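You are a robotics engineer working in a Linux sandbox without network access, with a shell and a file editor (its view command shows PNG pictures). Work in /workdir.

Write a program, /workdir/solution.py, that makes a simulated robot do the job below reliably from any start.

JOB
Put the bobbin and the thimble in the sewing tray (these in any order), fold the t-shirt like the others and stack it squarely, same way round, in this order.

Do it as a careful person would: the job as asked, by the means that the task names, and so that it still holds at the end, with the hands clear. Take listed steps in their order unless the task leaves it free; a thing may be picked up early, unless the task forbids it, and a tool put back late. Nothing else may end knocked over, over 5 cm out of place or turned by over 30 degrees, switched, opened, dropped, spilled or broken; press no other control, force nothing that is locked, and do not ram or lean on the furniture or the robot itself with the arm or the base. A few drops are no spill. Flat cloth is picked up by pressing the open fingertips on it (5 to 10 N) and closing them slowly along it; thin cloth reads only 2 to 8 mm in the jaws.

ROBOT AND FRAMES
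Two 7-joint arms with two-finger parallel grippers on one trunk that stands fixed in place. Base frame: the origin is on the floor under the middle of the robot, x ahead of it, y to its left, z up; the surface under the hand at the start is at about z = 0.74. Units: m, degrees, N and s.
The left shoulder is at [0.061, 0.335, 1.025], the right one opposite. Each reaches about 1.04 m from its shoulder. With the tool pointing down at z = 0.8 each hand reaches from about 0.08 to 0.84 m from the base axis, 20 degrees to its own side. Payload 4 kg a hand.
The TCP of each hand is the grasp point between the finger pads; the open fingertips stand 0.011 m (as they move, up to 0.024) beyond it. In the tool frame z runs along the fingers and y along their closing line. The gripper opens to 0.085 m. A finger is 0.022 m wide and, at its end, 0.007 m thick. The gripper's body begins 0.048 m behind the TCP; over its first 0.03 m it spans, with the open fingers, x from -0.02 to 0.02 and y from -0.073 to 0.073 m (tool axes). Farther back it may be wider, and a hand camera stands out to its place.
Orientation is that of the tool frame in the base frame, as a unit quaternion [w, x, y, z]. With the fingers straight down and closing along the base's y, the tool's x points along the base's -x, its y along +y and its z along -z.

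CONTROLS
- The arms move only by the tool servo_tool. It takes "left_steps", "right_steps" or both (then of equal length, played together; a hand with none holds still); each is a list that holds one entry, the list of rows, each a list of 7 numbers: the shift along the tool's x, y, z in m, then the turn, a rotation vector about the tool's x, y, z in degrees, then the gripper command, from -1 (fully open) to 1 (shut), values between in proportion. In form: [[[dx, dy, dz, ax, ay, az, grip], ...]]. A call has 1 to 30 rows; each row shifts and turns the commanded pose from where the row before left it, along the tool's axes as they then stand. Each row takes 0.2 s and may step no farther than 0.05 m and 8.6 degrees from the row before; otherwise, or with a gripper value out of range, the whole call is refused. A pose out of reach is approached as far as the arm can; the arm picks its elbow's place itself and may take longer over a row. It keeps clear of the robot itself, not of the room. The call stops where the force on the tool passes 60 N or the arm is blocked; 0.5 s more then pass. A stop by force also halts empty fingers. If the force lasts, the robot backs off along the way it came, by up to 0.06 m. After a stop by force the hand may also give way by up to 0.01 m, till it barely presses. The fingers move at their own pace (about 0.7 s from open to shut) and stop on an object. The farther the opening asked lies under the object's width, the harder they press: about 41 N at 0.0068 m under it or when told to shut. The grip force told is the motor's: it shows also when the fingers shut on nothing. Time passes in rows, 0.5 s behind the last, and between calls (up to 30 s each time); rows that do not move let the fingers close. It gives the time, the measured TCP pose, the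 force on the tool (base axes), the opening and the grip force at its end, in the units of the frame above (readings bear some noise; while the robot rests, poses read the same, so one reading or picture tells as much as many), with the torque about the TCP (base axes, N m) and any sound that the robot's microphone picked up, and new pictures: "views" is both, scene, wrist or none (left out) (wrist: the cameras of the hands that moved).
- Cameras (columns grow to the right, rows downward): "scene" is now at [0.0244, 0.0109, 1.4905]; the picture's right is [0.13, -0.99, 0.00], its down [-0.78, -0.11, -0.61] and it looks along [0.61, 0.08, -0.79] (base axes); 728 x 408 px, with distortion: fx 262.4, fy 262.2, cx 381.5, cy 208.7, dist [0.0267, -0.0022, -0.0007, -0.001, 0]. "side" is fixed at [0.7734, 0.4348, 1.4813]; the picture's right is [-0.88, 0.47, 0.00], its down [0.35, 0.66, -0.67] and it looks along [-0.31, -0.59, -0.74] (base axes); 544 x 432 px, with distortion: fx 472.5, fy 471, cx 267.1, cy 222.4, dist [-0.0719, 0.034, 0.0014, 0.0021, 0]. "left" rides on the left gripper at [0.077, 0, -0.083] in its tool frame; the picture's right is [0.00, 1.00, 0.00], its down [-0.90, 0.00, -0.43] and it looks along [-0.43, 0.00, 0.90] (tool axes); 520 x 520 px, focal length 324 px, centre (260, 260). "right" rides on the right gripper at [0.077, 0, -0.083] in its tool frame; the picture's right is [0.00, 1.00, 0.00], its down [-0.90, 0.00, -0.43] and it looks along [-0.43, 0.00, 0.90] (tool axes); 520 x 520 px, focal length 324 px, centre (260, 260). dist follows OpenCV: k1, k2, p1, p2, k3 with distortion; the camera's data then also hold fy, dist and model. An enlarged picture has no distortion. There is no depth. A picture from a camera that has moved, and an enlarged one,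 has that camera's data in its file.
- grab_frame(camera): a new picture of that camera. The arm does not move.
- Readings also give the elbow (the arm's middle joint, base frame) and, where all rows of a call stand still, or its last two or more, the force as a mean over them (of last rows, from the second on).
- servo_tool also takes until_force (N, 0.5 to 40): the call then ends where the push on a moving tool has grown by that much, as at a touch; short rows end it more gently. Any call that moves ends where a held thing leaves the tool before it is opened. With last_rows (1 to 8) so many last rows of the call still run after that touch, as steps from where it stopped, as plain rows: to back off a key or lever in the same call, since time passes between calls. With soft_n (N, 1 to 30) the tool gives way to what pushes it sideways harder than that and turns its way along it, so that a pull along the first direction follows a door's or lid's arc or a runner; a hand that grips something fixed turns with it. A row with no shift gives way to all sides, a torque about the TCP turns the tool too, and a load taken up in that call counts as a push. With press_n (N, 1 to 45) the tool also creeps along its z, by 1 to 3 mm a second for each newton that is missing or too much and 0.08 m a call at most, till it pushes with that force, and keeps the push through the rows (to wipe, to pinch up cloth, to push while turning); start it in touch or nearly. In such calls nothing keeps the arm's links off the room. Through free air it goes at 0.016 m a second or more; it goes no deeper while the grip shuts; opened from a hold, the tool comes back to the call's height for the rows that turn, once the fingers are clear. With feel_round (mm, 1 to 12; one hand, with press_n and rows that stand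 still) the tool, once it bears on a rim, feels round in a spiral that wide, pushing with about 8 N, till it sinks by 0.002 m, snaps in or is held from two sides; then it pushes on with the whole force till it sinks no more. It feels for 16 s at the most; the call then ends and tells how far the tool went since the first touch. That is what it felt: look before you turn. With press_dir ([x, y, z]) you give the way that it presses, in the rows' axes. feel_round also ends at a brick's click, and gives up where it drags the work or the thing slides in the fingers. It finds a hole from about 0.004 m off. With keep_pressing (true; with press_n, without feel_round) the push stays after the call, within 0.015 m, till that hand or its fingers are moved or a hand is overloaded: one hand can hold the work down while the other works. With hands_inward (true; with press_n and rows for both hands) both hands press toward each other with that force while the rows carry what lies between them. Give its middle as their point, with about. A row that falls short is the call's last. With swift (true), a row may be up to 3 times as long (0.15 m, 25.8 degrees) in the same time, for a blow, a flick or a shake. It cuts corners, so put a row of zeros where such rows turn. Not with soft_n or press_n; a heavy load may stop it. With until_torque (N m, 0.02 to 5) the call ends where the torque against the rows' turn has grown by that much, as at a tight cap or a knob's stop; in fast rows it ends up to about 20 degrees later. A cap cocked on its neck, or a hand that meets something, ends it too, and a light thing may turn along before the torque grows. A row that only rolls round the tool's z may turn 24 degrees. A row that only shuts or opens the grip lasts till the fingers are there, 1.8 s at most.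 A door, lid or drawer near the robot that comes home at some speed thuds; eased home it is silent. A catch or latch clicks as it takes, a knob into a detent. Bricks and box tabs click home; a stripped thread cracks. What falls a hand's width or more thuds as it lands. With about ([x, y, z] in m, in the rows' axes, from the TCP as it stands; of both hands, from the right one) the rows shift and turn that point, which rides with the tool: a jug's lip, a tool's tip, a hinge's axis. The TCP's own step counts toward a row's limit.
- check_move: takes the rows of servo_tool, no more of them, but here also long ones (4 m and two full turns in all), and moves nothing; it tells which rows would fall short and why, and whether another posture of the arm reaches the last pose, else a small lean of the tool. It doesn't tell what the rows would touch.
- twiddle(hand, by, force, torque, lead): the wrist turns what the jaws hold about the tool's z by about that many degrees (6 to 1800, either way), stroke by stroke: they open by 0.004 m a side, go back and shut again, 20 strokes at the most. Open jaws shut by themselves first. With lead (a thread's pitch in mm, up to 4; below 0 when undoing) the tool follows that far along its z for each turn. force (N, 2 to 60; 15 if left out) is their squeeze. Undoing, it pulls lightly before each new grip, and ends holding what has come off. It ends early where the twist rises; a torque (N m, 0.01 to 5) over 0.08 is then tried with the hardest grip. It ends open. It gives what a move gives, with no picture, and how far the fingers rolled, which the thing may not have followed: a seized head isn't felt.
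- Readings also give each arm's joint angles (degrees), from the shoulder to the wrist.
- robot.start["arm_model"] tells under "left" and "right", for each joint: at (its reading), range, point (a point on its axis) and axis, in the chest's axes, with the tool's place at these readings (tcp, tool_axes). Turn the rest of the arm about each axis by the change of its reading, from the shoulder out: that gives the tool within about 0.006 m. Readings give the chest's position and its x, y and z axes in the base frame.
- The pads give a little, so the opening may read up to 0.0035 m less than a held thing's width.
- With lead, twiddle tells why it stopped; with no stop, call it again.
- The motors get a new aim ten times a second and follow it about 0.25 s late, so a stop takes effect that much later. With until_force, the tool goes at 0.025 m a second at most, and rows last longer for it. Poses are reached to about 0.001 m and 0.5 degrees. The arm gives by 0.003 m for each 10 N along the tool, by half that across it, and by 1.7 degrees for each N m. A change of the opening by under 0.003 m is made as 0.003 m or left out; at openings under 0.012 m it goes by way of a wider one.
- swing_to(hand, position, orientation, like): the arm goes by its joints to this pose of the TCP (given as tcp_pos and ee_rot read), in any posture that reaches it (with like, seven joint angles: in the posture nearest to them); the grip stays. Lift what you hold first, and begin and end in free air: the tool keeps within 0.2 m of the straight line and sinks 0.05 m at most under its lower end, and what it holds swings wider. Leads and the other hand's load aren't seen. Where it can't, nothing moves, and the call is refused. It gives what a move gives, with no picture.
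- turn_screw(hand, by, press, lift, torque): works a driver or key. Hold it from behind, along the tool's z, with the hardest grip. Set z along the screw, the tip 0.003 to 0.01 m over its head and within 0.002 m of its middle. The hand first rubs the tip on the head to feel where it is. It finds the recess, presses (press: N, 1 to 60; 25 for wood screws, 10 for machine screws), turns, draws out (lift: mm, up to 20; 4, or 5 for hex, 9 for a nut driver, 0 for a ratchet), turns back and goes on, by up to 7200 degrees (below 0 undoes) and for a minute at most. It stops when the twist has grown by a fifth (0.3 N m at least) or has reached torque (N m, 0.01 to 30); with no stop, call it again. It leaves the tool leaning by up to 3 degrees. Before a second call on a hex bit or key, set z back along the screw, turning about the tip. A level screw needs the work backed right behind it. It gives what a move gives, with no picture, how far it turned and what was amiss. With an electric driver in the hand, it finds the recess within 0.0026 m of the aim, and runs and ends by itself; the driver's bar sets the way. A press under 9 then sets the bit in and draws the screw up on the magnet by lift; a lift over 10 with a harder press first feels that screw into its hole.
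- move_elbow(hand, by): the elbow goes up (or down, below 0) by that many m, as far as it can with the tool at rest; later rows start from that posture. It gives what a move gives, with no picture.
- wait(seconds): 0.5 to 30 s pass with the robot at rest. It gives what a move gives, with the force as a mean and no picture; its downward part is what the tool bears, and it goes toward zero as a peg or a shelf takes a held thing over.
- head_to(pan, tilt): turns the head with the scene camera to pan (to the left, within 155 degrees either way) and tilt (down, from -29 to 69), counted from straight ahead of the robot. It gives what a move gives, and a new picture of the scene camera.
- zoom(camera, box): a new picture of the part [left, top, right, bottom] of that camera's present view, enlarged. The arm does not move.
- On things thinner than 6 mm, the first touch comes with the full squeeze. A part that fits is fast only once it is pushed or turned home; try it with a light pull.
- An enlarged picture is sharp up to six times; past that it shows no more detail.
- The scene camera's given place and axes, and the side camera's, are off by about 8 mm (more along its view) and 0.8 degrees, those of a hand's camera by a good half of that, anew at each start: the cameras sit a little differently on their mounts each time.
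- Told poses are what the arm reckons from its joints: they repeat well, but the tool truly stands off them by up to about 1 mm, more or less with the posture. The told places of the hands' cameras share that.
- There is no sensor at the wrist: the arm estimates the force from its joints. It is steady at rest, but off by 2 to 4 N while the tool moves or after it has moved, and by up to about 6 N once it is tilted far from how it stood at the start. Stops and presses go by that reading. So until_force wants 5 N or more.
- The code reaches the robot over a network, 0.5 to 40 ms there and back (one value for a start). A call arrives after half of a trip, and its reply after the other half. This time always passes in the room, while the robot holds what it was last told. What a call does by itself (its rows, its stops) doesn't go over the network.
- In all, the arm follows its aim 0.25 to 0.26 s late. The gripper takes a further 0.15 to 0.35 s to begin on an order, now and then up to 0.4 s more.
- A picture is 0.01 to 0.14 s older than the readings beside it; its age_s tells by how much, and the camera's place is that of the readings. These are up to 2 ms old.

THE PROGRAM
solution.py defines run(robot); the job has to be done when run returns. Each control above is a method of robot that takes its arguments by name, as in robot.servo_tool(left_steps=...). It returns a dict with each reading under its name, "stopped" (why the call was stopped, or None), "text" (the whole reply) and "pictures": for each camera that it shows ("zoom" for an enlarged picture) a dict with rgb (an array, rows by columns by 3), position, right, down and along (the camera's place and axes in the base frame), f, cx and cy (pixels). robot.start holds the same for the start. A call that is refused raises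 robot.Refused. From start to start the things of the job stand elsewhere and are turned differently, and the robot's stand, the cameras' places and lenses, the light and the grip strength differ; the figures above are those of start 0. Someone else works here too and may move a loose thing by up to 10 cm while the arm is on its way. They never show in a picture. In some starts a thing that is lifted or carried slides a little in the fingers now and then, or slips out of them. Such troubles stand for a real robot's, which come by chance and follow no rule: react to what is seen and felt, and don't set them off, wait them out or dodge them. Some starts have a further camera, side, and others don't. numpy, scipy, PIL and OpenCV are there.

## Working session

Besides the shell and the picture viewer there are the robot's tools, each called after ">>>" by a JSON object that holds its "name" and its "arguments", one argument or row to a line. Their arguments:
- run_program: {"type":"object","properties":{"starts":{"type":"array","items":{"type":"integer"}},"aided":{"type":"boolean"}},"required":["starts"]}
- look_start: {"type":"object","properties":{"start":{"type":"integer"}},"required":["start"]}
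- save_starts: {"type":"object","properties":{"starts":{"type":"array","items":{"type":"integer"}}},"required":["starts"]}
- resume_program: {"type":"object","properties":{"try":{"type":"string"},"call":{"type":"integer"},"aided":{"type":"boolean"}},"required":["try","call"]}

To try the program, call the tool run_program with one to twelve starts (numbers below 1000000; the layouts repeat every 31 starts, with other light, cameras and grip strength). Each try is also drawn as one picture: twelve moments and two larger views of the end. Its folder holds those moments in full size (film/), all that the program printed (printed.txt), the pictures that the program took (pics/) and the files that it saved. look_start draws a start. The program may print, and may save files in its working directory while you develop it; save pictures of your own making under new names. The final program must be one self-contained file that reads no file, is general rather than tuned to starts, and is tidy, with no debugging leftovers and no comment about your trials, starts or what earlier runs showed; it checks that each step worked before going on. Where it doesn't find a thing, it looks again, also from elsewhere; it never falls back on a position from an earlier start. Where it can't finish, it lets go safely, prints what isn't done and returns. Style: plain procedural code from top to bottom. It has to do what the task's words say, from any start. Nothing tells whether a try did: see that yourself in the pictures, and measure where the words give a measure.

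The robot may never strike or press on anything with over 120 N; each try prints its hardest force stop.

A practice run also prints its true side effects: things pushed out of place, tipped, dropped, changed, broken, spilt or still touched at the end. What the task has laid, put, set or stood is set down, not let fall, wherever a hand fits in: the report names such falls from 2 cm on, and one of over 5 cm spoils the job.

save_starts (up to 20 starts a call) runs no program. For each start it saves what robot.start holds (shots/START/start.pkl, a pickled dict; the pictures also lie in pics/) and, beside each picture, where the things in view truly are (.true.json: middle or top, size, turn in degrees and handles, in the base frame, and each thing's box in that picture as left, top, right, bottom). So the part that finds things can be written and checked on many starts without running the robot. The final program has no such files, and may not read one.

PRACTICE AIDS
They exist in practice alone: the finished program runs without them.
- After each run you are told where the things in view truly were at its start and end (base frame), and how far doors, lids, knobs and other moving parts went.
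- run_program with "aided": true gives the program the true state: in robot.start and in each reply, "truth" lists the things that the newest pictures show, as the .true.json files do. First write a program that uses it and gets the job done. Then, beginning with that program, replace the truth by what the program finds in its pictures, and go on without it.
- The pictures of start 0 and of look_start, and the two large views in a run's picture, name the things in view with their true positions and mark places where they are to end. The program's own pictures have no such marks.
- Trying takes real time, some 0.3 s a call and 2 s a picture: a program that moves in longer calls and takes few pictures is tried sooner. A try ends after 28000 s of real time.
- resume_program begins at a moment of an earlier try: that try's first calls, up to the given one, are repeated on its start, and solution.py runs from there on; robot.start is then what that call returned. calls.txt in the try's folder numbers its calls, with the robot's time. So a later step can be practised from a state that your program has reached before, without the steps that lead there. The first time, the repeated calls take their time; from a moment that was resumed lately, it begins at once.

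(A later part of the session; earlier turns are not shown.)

```bash
cd /workdir; cat src/a_base.py
```

```text
import itertools

import numpy as np
import cv2
from scipy import ndimage
from scipy.optimize import least_squares
from scipy.spatial import cKDTree
from scipy.spatial.transform import Rotation

HANDS = ("left", "right")
TABLE_Z = 0.74
TIP = 0.024                  # shut fingertips beyond the TCP
WRIST = 0.31                 # wrist joint behind the TCP
ARM_REACH = 0.729            # from the shoulder to the wrist joint
TRUNK = 0.05                 # radius that the arms keep out of
UNSAFE = 1000.0              # the cost of a way that is not safe
STRAIGHT_DOWN = np.diag([-1.0, 1.0, -1.0])

state = {}


class GiveUp(Exception):
    """A step failed and there is no way left to put it right."""


# ---------------------------------------------------------------- geometry

def heading(degrees):
    a = np.radians(degrees)
    return np.stack([np.cos(a), np.sin(a)], -1)


def bearing(v):
    v = np.asarray(v)
    return np.degrees(np.arctan2(v[..., 1], v[..., 0]))


def wrap(degrees, period=360.0):
    return (degrees + period / 2) % period - period / 2


def norm(v):
    return np.linalg.norm(v, axis=-1)


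def at_height(xy, height):
    """The point that far above the table."""
    xy = np.asarray(xy, float)
    return np.concatenate([xy[..., :2], np.broadcast_to(TABLE_Z + np.asarray(height, float), xy.shape[:-1])[..., None]], -1)


def turn(vector):
    """Rotation matrices from rotation vectors (radians)."""
    vector = np.asarray(vector, float)
    return Rotation.from_rotvec(vector.reshape(-1, 3)).as_matrix().reshape(vector.shape[:-1] + (3, 3))


def turn_of(matrix):
    return Rotation.from_matrix(matrix.reshape(-1, 3, 3)).as_rotvec().reshape(matrix.shape[:-2] + (3,))


def tool_axes(yaw, lean=(0.0, 0.0)):
    """Fingers down, turned by yaw, then tipped by the level vector lean (degrees) toward where it points."""
    yaw, lean = np.radians(yaw), np.radians(lean)
    tilt = np.stack([lean[..., 1], -lean[..., 0], 0 * lean[..., 0]], -1)
    return turn(tilt) @ turn(np.multiply.outer(yaw, [0.0, 0.0, 1.0])) @ STRAIGHT_DOWN


def grip_for(opening):
    return float(np.clip(1 - 2 * opening / 0.085, -1, 1))


def tip_beyond_tcp(opening):
    return float(np.sqrt(0.05713 ** 2 - (opening / 2 - 0.0049) ** 2)) - 0.0325


# ---------------------------------------------------------------- arm model

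def chain(hand, joints):
    """Joint points, joint axes, TCP and tool axes for an array of joint readings."""
    model = state["model"][hand]
    angles = np.radians(joints - model["at"])
    rot = np.broadcast_to(np.eye(3), angles.shape[:-1] + (3, 3))
    shift = np.zeros(angles.shape[:-1] + (3,)) + state["chest"]
    points, axes = [], []
    for i in range(7):
        point, axis = model["point"][i], model["axis"][i]
        points.append(rot @ point + shift)
        axes.append(rot @ axis)
        k = np.cross(np.eye(3), axis)
        a = angles[..., i, None, None]
        rot = rot @ (np.eye(3) + np.sin(a) * k + (1 - np.cos(a)) * (k @ k))
        shift = points[-1] - rot @ point
    return np.stack(points, -2), np.stack(axes, -2), rot @ model["tcp"] + shift, rot @ model["tool_axes"].T


def follow(hand, joints, places, axes):
    """The joints along ways of poses (way, step, ...), moving as little as they can, as the arm does."""
    q = np.broadcast_to(joints, (len(places), 7)).astype(float)
    track = []
    for step in range(places.shape[1]):
        for _ in range(2):
            points, directions, tcp, rot = chain(hand, q)
            jacobian = np.concatenate([np.cross(directions, tcp[:, None] - points), directions], -1)
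            off = axes[:, step] @ rot.transpose(0, 2, 1)
            twist = np.stack([off[:, 2, 1] - off[:, 1, 2], off[:, 0, 2] - off[:, 2, 0], off[:, 1, 0] - off[:, 0, 1]], -1)
            error = np.concatenate([places[:, step] - tcp, twist / 2], -1)
            weights = np.linalg.solve(jacobian.transpose(0, 2, 1) @ jacobian + 1e-4 * np.eye(6), error[..., None])
            q = q + np.clip(np.degrees(jacobian @ weights)[..., 0], -25, 25)
        track.append(q)
    return np.stack(track, 1)


# A "spot" is a hand's pose as six numbers: the shut fingertips' x, y, z, then yaw and lean as in tool_axes.

def spot(xy, height, yaw, lean=(0.0, 0.0)):
    return np.array([xy[0], xy[1], TABLE_Z + height, yaw, lean[0], lean[1]], float)


def poses_of(spots):
    axes = tool_axes(spots[..., 3], spots[..., 4:6])
    return spots[..., :3] - TIP * axes[..., 2], axes


def between(a, b, steps):
    """Even steps from a (left out) to b; a and b may be arrays of spots."""
    share = np.arange(1, steps + 1)[:, None] / steps
    return a[..., None, :] + (b - a)[..., None, :] * share


# Balls round the gripper, its camera and the wrist: x, y, z in the tool frame and radius.
HAND_BALLS = np.array([[0, 0, 0.008, 0.016], [0, 0.022, -0.04, 0.026], [0, -0.022, -0.04, 0.026],
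                       [0, 0.028, -0.082, 0.032], [0, -0.028, -0.082, 0.032], [0.08, 0, -0.095, 0.026],
                       [-0.05, 0, -0.11, 0.027], [0.058, 0, -0.17, 0.032],
                       [0, 0, -0.13, 0.047], [0, 0, -0.19, 0.048], [0, 0, -0.25, 0.048], [0, 0, -0.31, 0.056]])
ARM_RADII = np.array([0.05, 0.05, 0.052, 0.072, 0.06, 0.055, 0.052])
RADII = np.concatenate([HAND_BALLS[:, 3], ARM_RADII])
BERTHS = RADII + 0.009 * (np.arange(len(RADII)) > 10)       # the robot keeps its arms farther apart than its hands


def balls(hand, joints):
    """The middles of the balls that wrap the arm; their sizes are RADII."""
    points, _, tcp, rot = chain(hand, joints)
    shoulder, elbow, wrist = points[..., 1, :], points[..., 3, :], points[..., 5, :]
    arm = [wrist + (elbow - wrist) * k for k in (0.25, 0.5, 0.75, 1.0)]
    arm += [elbow + (shoulder - elbow) * k for k in (0.2, 0.4, 0.6)]
    return np.concatenate([tcp[..., None, :] + HAND_BALLS[:, :3] @ np.swapaxes(rot, -1, -2), np.stack(arm, -2)], -2)


def margins(hand, joints, spots):
    """The room kept along ways of spots (way, step, 6) by the reach, each joint and the arm's bulk, in cm or in
    steps of 4 degrees, below 0 where the way is not safe. Also gives the joints along the ways."""
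    places, axes = poses_of(spots)
    stretch = places - WRIST * axes[..., 2] - state["chest"] - state["model"][hand]["point"][1]
    length = norm(stretch)[..., None]
    track = follow(hand, joints, places - stretch * np.maximum(1 - ARM_REACH / length, 0), axes)
    low, high = state["model"][hand]["range"].T
    spare = np.minimum(track - low - [10, 10, 10, 0, 10, 8, 12], high - track - [10, 10, 10, 3, 10, 8, 12]) / 4
    spare[..., 5] = np.minimum(spare[..., 5], (track[..., 5] - 14) / 4)
    return np.concatenate([(ARM_REACH - length) * 100, spare, room_gap(balls(hand, track)) * 100], -1), track


def room_gap(middles):
    """The least gaps between an arm's balls and the trunk, the table top, the walls and the tall things on the table."""
    gaps = [(norm(middles[..., :2]) - RADII - TRUNK).min(-1), (middles[..., 1:, 2] - TABLE_Z - RADII[1:]).min(-1) * 4]
    for normal, offset in state["walls"]:
        gaps.append((middles[..., :2] @ normal - offset - RADII - state["doubt"]).min(-1))
    if "clutter" in state:
        corner, cell, distances = state["clutter"]
        cells = np.moveaxis((middles[..., 1:, :] - corner) / cell, -1, 0)
        gaps.append((ndimage.map_coordinates(distances, cells, order=1, mode="nearest") - RADII[1:]).min(-1) * 2)
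    return np.stack(gaps, -1)


def arms_gap(left_joints, right_joints):
    """The gap between each ball of either arm and the other arm."""
    a, b = balls("left", left_joints), balls("right", right_joints)
    squares = (a * a).sum(-1)[..., :, None] + (b * b).sum(-1)[..., None, :] - 2 * a @ np.swapaxes(b, -1, -2)
    gaps = np.sqrt(np.maximum(squares, 0)) - BERTHS[:, None] - BERTHS
    return np.concatenate([gaps.min(-1), gaps.min(-2)], -1)


def safety(ways, joints):
    """All margins (way, step, figure) of ways {hand: (way, step, 6)} played together from these joints; a hand with
    joints but no way holds still. Also gives the joints along the ways."""
    figures, tracks = [], {hand: q[None, None] for hand, q in joints.items()}
    for hand in ways:
        margin, tracks[hand] = margins(hand, joints[hand], ways[hand])
        figures.append(margin)
    if len(tracks) == 2:
        figures.append(arms_gap(tracks["left"], tracks["right"]) * 100)
    return np.concatenate(figures, -1), tracks


def legs_of(corners, step, angle):
    """Into how many steps each leg between the corners (hand, corner, 6) has to be cut."""
    legs = np.diff(corners, axis=1)
    roll, tip = abs(legs[..., 3]), norm(legs[..., 4:6])
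    turning = np.hypot(roll, tip) + 0.25 * np.minimum(roll, tip)
    return np.maximum(np.ceil(np.maximum(norm(legs[..., :3]) / step, turning / angle).max(0) - 1e-6), 1).astype(int)


def cut(corners, counts):
    return np.concatenate([between(corners[..., i, :], corners[..., i + 1, :], n) for i, n in enumerate(counts)], -2)


# A "key" is a spot and three more numbers that tell how readily it gives, in degrees: in yaw, in lean across the
# closing line and in lean along it.
FREE, LOOSE, STEADY, FIRM, PINCH = (60, 40, 40), (30, 35, 35), (12, 35, 35), (12, 20, 15), (10, 22, 2.5)


def key(xy, height, yaw, give, lean=(0.0, 0.0)):
    return np.r_[spot(xy, height, yaw, lean), give]


def bend(keys, others):
    """Bends the keys {hand: (key, 9)} as little as it takes to make the way through them safe, with the other hands
    at the given joints. Gives the cost, the bent spots and the joints at the first of them."""
    hands = list(keys)
    given = np.array([keys[hand] for hand in hands])
    slack, shape = given[..., 6:], given[..., 6:].shape
    openers = [easy_pose(hand, keys[hand][0]) for hand in hands]
    joints = {**others, **{hand: opener[1] for hand, opener in zip(hands, openers)}}
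    corners = np.concatenate([[opener[0][None] for opener in openers], given[..., :6]], 1)

    def trial(changes, counts, stiffness):
        turned = changes.reshape((-1,) + shape) * slack
        bent = np.repeat(corners[None], len(turned), 0)
        bent[:, :, 1:, 3] += turned[..., 0]
        yaw = bent[:, :, 1:, 3]
        bent[:, :, 1:, 4:6] += turned[..., 1:2] * heading(yaw) + turned[..., 2:3] * heading(yaw + 90)
        bent[:, :, 0, 3] = bent[:, :, 1, 3]
        ways = cut(bent, counts)
        figures, tracks = safety({hand: ways[:, i] for i, hand in enumerate(hands)}, joints)
        figures = figures[:, 3:].reshape(len(figures), -1)
        misses = [changes, 0.02 * np.diff(turned, axis=2).reshape(len(turned), -1), stiffness * np.minimum(figures - 1.0, 0)]
        return np.concatenate(misses, 1), figures.min(1), bent, tracks

    def steps_for(bent):
        return np.r_[4, legs_of(bent[:, 1:], 0.07, 22.0)]

    size = int(np.prod(shape))
    changes, counts = np.zeros(size), steps_for(corners)
    shares = np.array([0, 0.03, 0.1, 0.25, 0.5, 0.75, 1.0])[:, None]
    for stiffness in T("stiff", (1.5, 4.0)):
        for _ in range(20):
            probes = trial(changes + np.vstack([np.zeros(size), 0.02 * np.eye(size)]), counts, stiffness)[0]
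            slopes = (probes[1:] - probes[0]) / 0.02
            step = np.linalg.solve(slopes @ slopes.T + 0.5 * np.eye(size), -slopes @ probes[0])
            step *= min(1.0, 35 / max(abs(step * slack.ravel()).max(), 1e-9))
            misses, _, bent, _ = trial(changes + shares * step, counts, stiffness)
            costs = (misses ** 2).sum(1)
            changes = changes + shares[costs.argmin()] * step
            if costs.min() >= 0.98 * costs[0]:
                break
        counts = np.maximum(counts, steps_for(bent[costs.argmin()]))
        misses, least, bent, tracks = trial(changes[None], counts, 1.5)
        if not -T("hope", 4) < least[0] < 0:
            break
    cost = (misses ** 2).sum() + (UNSAFE if least[0] < 0 else 0)
    return cost, dict(zip(hands, bent[0, :, 1:])), {hand: tracks[hand][0, 3] for hand in hands}


def plan(options):
    """The cheapest safe way among the options {hand: [(cost, keys)]}, each also tried with the hand turned half
    round; a hand with none rests. Gives the cost, the spots, the first joints and which option each hand took."""
    others = {hand: state["rest"][hand][1] for hand in HANDS if hand not in options}
    alone = []
    for hand, choices in options.items():
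        found = []
        for number, (cost, keys) in enumerate(choices):
            keys = np.array(keys)
            rolls = keys[:, 3] - middle_yaw(hand, keys)
            half_turns = sorted(range(-720, 721, 180), key=lambda more: abs(rolls + more).max())
            for more in half_turns[:1 + (abs(rolls + half_turns[1]).max() < 175)]:
                turned = keys + more * np.eye(9)[3]
                result = bend({hand: turned}, others)
                found.append((cost + result[0], cost, turned, number, result))
        alone.append(sorted(found, key=lambda choice: choice[0]))
    best = None
    for rank, choices in enumerate(sorted(itertools.product(*alone), key=lambda choices: sum(choice[0] for choice in choices))):
        if best and (best[0] < sum(choice[0] for choice in choices) + 1.0 or rank >= (6 if best[0] < UNSAFE else 12)):
            break
        cost, spots, joints = choices[0][4] if others else bend({h: c[2] for h, c in zip(options, choices)}, others)
        cost += sum(choice[1] for choice in choices)
        if not best or cost < best[0]:
            best = cost, spots, joints, {hand: choice[3] for hand, choice in zip(options, choices)}
    return best


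# ---------------------------------------------------------------- motion

def note(reply):
    state["now"] = reply
    trace_note(reply)  #D
    return reply


def joints_of(hand):
    return np.array(state["now"][hand + "_joint angles"], float)


def opening(hand):
    return state["now"][hand + "_opening"]


def pose(hand):
    w, x, y, z = state["now"][hand + "_ee_rot"]
    return np.array(state["now"][hand + "_tcp_pos"], float), Rotation.from_quat([x, y, z, w]).as_matrix()


def shoulder(hand):
    return state["chest"][:2] + state["model"][hand]["point"][0][:2]


def middle_yaw(hand, xy):
    """The yaw at which the wrist's roll is in the middle of its range."""
    return bearing(np.asarray(xy)[..., :2] - shoulder(hand)) + (180 if hand == "left" else -180)


def here(hand):
    place, axes = pose(hand)
    along = axes[:, 2]
    lean = np.degrees(np.arccos(np.clip(-along[2], -1, 1))) * along[:2] / max(norm(along[:2]), 1e-9)
    yaw = bearing(-(tool_axes(0.0, lean) @ STRAIGHT_DOWN).T @ axes[:, 0])
    tip = place + TIP * along
    guess = middle_yaw(hand, tip) + joints_of(hand)[6] * (-1 if hand == "left" else 1)
    return np.array([*tip, guess + wrap(yaw - guess), *lean])


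def easy_pose(hand, where):
    """A spot well within reach on the way to this one, and about the joints for it with the elbow up."""
    side = 1 if hand == "right" else -1
    az = bearing(where[:2] - shoulder(hand))
    joints = np.array([side * az, 20, 0, 90, 0, 70, side * (where[3] - middle_yaw(hand, where))])
    return spot(shoulder(hand) + 0.48 * heading(az), 0.2, where[3]), joints


def elbow_up(hand, where):
    """The joints that hold the hand at this spot with the elbow up."""
    first, joints = easy_pose(hand, where)
    return margins(hand, joints, between(first, where, 6)[None])[1][0, -1]


def play(robot, ways, **options):
    """Runs the ways {hand: (places, axes)}, with each hand's grip as last set. Gives why they ended early, or None."""
    count, done = len(next(iter(ways.values()))[0]), 0
    for _ in range(count // 30 + 4):
        steps = {}
        for hand, (places, turns) in ways.items():
            place, axes = pose(hand)
            places, turns = np.vstack([place, places[done:done + 30]]), np.concatenate([axes[None], turns[done:done + 30]])
            shift = np.einsum("nji,nj->ni", turns[:-1], np.diff(places, axis=0))
            twist = np.degrees(turn_of(turns[:-1].transpose(0, 2, 1) @ turns[1:]))
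            share = np.minimum(0.0495 / np.maximum(norm(shift), 1e-9), 1), np.minimum(8.5 / np.maximum(norm(twist), 1e-9), 1)
            rows = np.c_[shift * share[0][:, None], twist * share[1][:, None], np.full(len(shift), state["grip"][hand])]
            steps[hand + "_steps"] = [rows.tolist()]
        given = {name: value for name, value in options.items() if name != "views" or done + 30 >= count}
        stopped = note(robot.servo_tool(**steps, **given))["stopped"]
        if stopped and not ("left the tool" in stopped and min(state["grip"][hand] for hand in ways) < 0.9):
            return stopped
        done += 30 if not stopped else int(np.argmin(sum(norm(way[0][done:done + 30] - pose(hand)[0]) for hand, way in ways.items())))
        if done >= count:
            return None
    return stopped


def hold_still(robot, openings, rows=1, **options):
    """Rows that only set the fingers of these hands; an opening of 0 shuts them."""
    for hand, width in openings.items():
        state["grip"][hand] = grip_for(width)
    steps = {hand + "_steps": [[[0, 0, 0, 0, 0, 0, state["grip"][hand]]] * rows] for hand in openings}
    return note(robot.servo_tool(**steps, **options))


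def glide(robot, goals, step=0.044, **options):
    """Straight legs through the goals {hand: spots}. Gives why the arms stopped short, or None."""
    corners = np.array([np.vstack([here(hand), goal]) for hand, goal in goals.items()])
    ways = cut(corners, legs_of(corners, step, 8.0))
    return play(robot, {hand: poses_of(way) for hand, way in zip(goals, ways)}, **options)


def touch_down(robot, hand, where, step, force):
    """Lowers the hand toward the spot till it touches. The force reading jumps at times, so a touch well above
    the spot must be felt again."""
    for _ in range(4):
        before = here(hand)[2]
        glide(robot, {hand: [where]}, step, until_force=force)
        if here(hand)[2] < where[2] + 0.008 or before - here(hand)[2] < 0.002:
            return


def stretch_of(spots, first, last=None):
    return {hand: way[first:last] for hand, way in spots.items()}


def raised(where, by):
    return where + by * np.eye(len(where))[2]


def drawn_back(where, by):
    """The spot that far back along the fingers."""
    return where - by * np.r_[tool_axes(where[3], where[4:6])[:, 2], np.zeros(len(where) - 3)]


def swing(robot, hand, joints, where=None, splits=2):
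    """One swing by the joints; where the robot finds no way, in halves and at last by rows."""
    place, axes = chain(hand, joints)[2:] if where is None else poses_of(where)
    x, y, z, w = Rotation.from_matrix(axes).as_quat()
    try:
        return not note(robot.swing_to(hand=hand, position=place.tolist(), orientation=[w, x, y, z], like=joints.tolist()))["stopped"]
    except robot.Refused as e:
        trace("refused", hand, joints_of(hand), joints, str(e))  #D
        if splits:
            return swing(robot, hand, (joints + joints_of(hand)) / 2, None, splits - 1) and swing(robot, hand, joints, where, splits - 1)
        way = between(joints_of(hand), joints, int(abs(joints - joints_of(hand)).sum() / 3) + 1)
        return not play(robot, {hand: chain(hand, way)[2:]}) and norm(pose(hand)[0] - place) < 0.02


def swings_between(hand, joints, end):
    """The joints to swing through from these joints {hand: joints} to end, with the arm lifted at either end where
    that keeps it clearer. Gives their cost, the room that they keep and the joints."""
    start, lift, options = joints[hand], np.eye(7)[1], []
    lack = min(room_gap(balls(hand, start[None]))[:, 1:].min(), 0)
    for first, last in ((0, 0), (0, 14), (14, 0), (14, 14), (0, 26), (26, 0), (26, 26)):
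        stops = [start - first * lift] * (first > 0) + [end - last * lift] * (last > 0) + [end]
        way = {**joints, hand: cut(np.array([start] + stops), [16] * len(stops))[1:-2]}
        gaps = room_gap(balls(hand, way[hand]))
        room = min(gaps[:, 1:].min() - lack, 0.012)
        apart = min(arms_gap(way["left"], way["right"]).min(), gaps[:, 0].min(), 0.012)
        options.append((0.003 * len(stops) + 3 * (0.012 - room) + 0.012 - apart, room, stops))
        if min(room, apart) > (0.0 if lack else 0.01):
            break
    return min(options, key=lambda option: option[0])


def travel(robot, goals):
    """Swings empty hands to the goals {hand: (spot, joints)} and a hand with none to its rest, by way of the rests
    where the way is not clear. A swing keeps clear of the robot by itself, but not of the room."""
    goals, failed = {**state["rest"], **goals}, None
    for attempt in range(3):
        plans = []
        for resting in ([], ["left"], ["right"], ["left", "right"], ["right", "left"])[3 * min(attempt, 1):]:
            for order in [order for order in (HANDS, HANDS[::-1]) if order != failed]:
                joints, swings, total, least = {hand: joints_of(hand) for hand in HANDS}, [], 0.0, 1.0
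                for hand, (where, end) in [(h, state["rest"][h]) for h in resting] + [(h, goals[h]) for h in order]:
                    if abs(end - joints[hand]).max() > 1.5:
                        cost, room, stops = swings_between(hand, joints, end)
                        swings += [(hand, stop, None) for stop in stops[:-1]] + [(hand, end, where)]
                        joints[hand], total, least = end, total + cost, min(least, room)
                plans.append((total, least, swings, order))
            if min(plan[0] for plan in plans) < 0.013:
                break
        total, least, swings, failed = min(plans, key=lambda plan: plan[0])
        if total > 0.03: trace("tight travel", total, least, [(h, e.round()) for h, e, w in swings])  #D
        if least > -0.03 and all(swing(robot, *one) for one in swings):
            return
        for hand in HANDS:
            glide(robot, {hand: [drawn_back(here(hand), 0.04)]})
    raise GiveUp("the arms found no clear way")


def set_out(robot, route):
    """Brings the hands to the first spots of a planned route and gives its spots."""
    cost, spots, joints, _ = route
    if cost >= UNSAFE:
        raise GiveUp("the work is out of the arms' safe reach")
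    travel(robot, {hand: (spots[hand][0], joints[hand]) for hand in spots})
    return spots


def begin(robot):
    start = note(robot.start)
    state["chest"] = np.array(start["chest position"], float)
    state["model"] = {hand: {key: np.array(value, float) for key, value in start["arm_model"][hand].items()} for hand in HANDS}
    for model in state["model"].values():
        model["axis"] /= norm(model["axis"])[:, None]
    state["grip"] = {hand: -1.0 for hand in HANDS}
    state["walls"], state["doubt"], state["mount"], state["casts"] = [], 0.03, {}, {}
```

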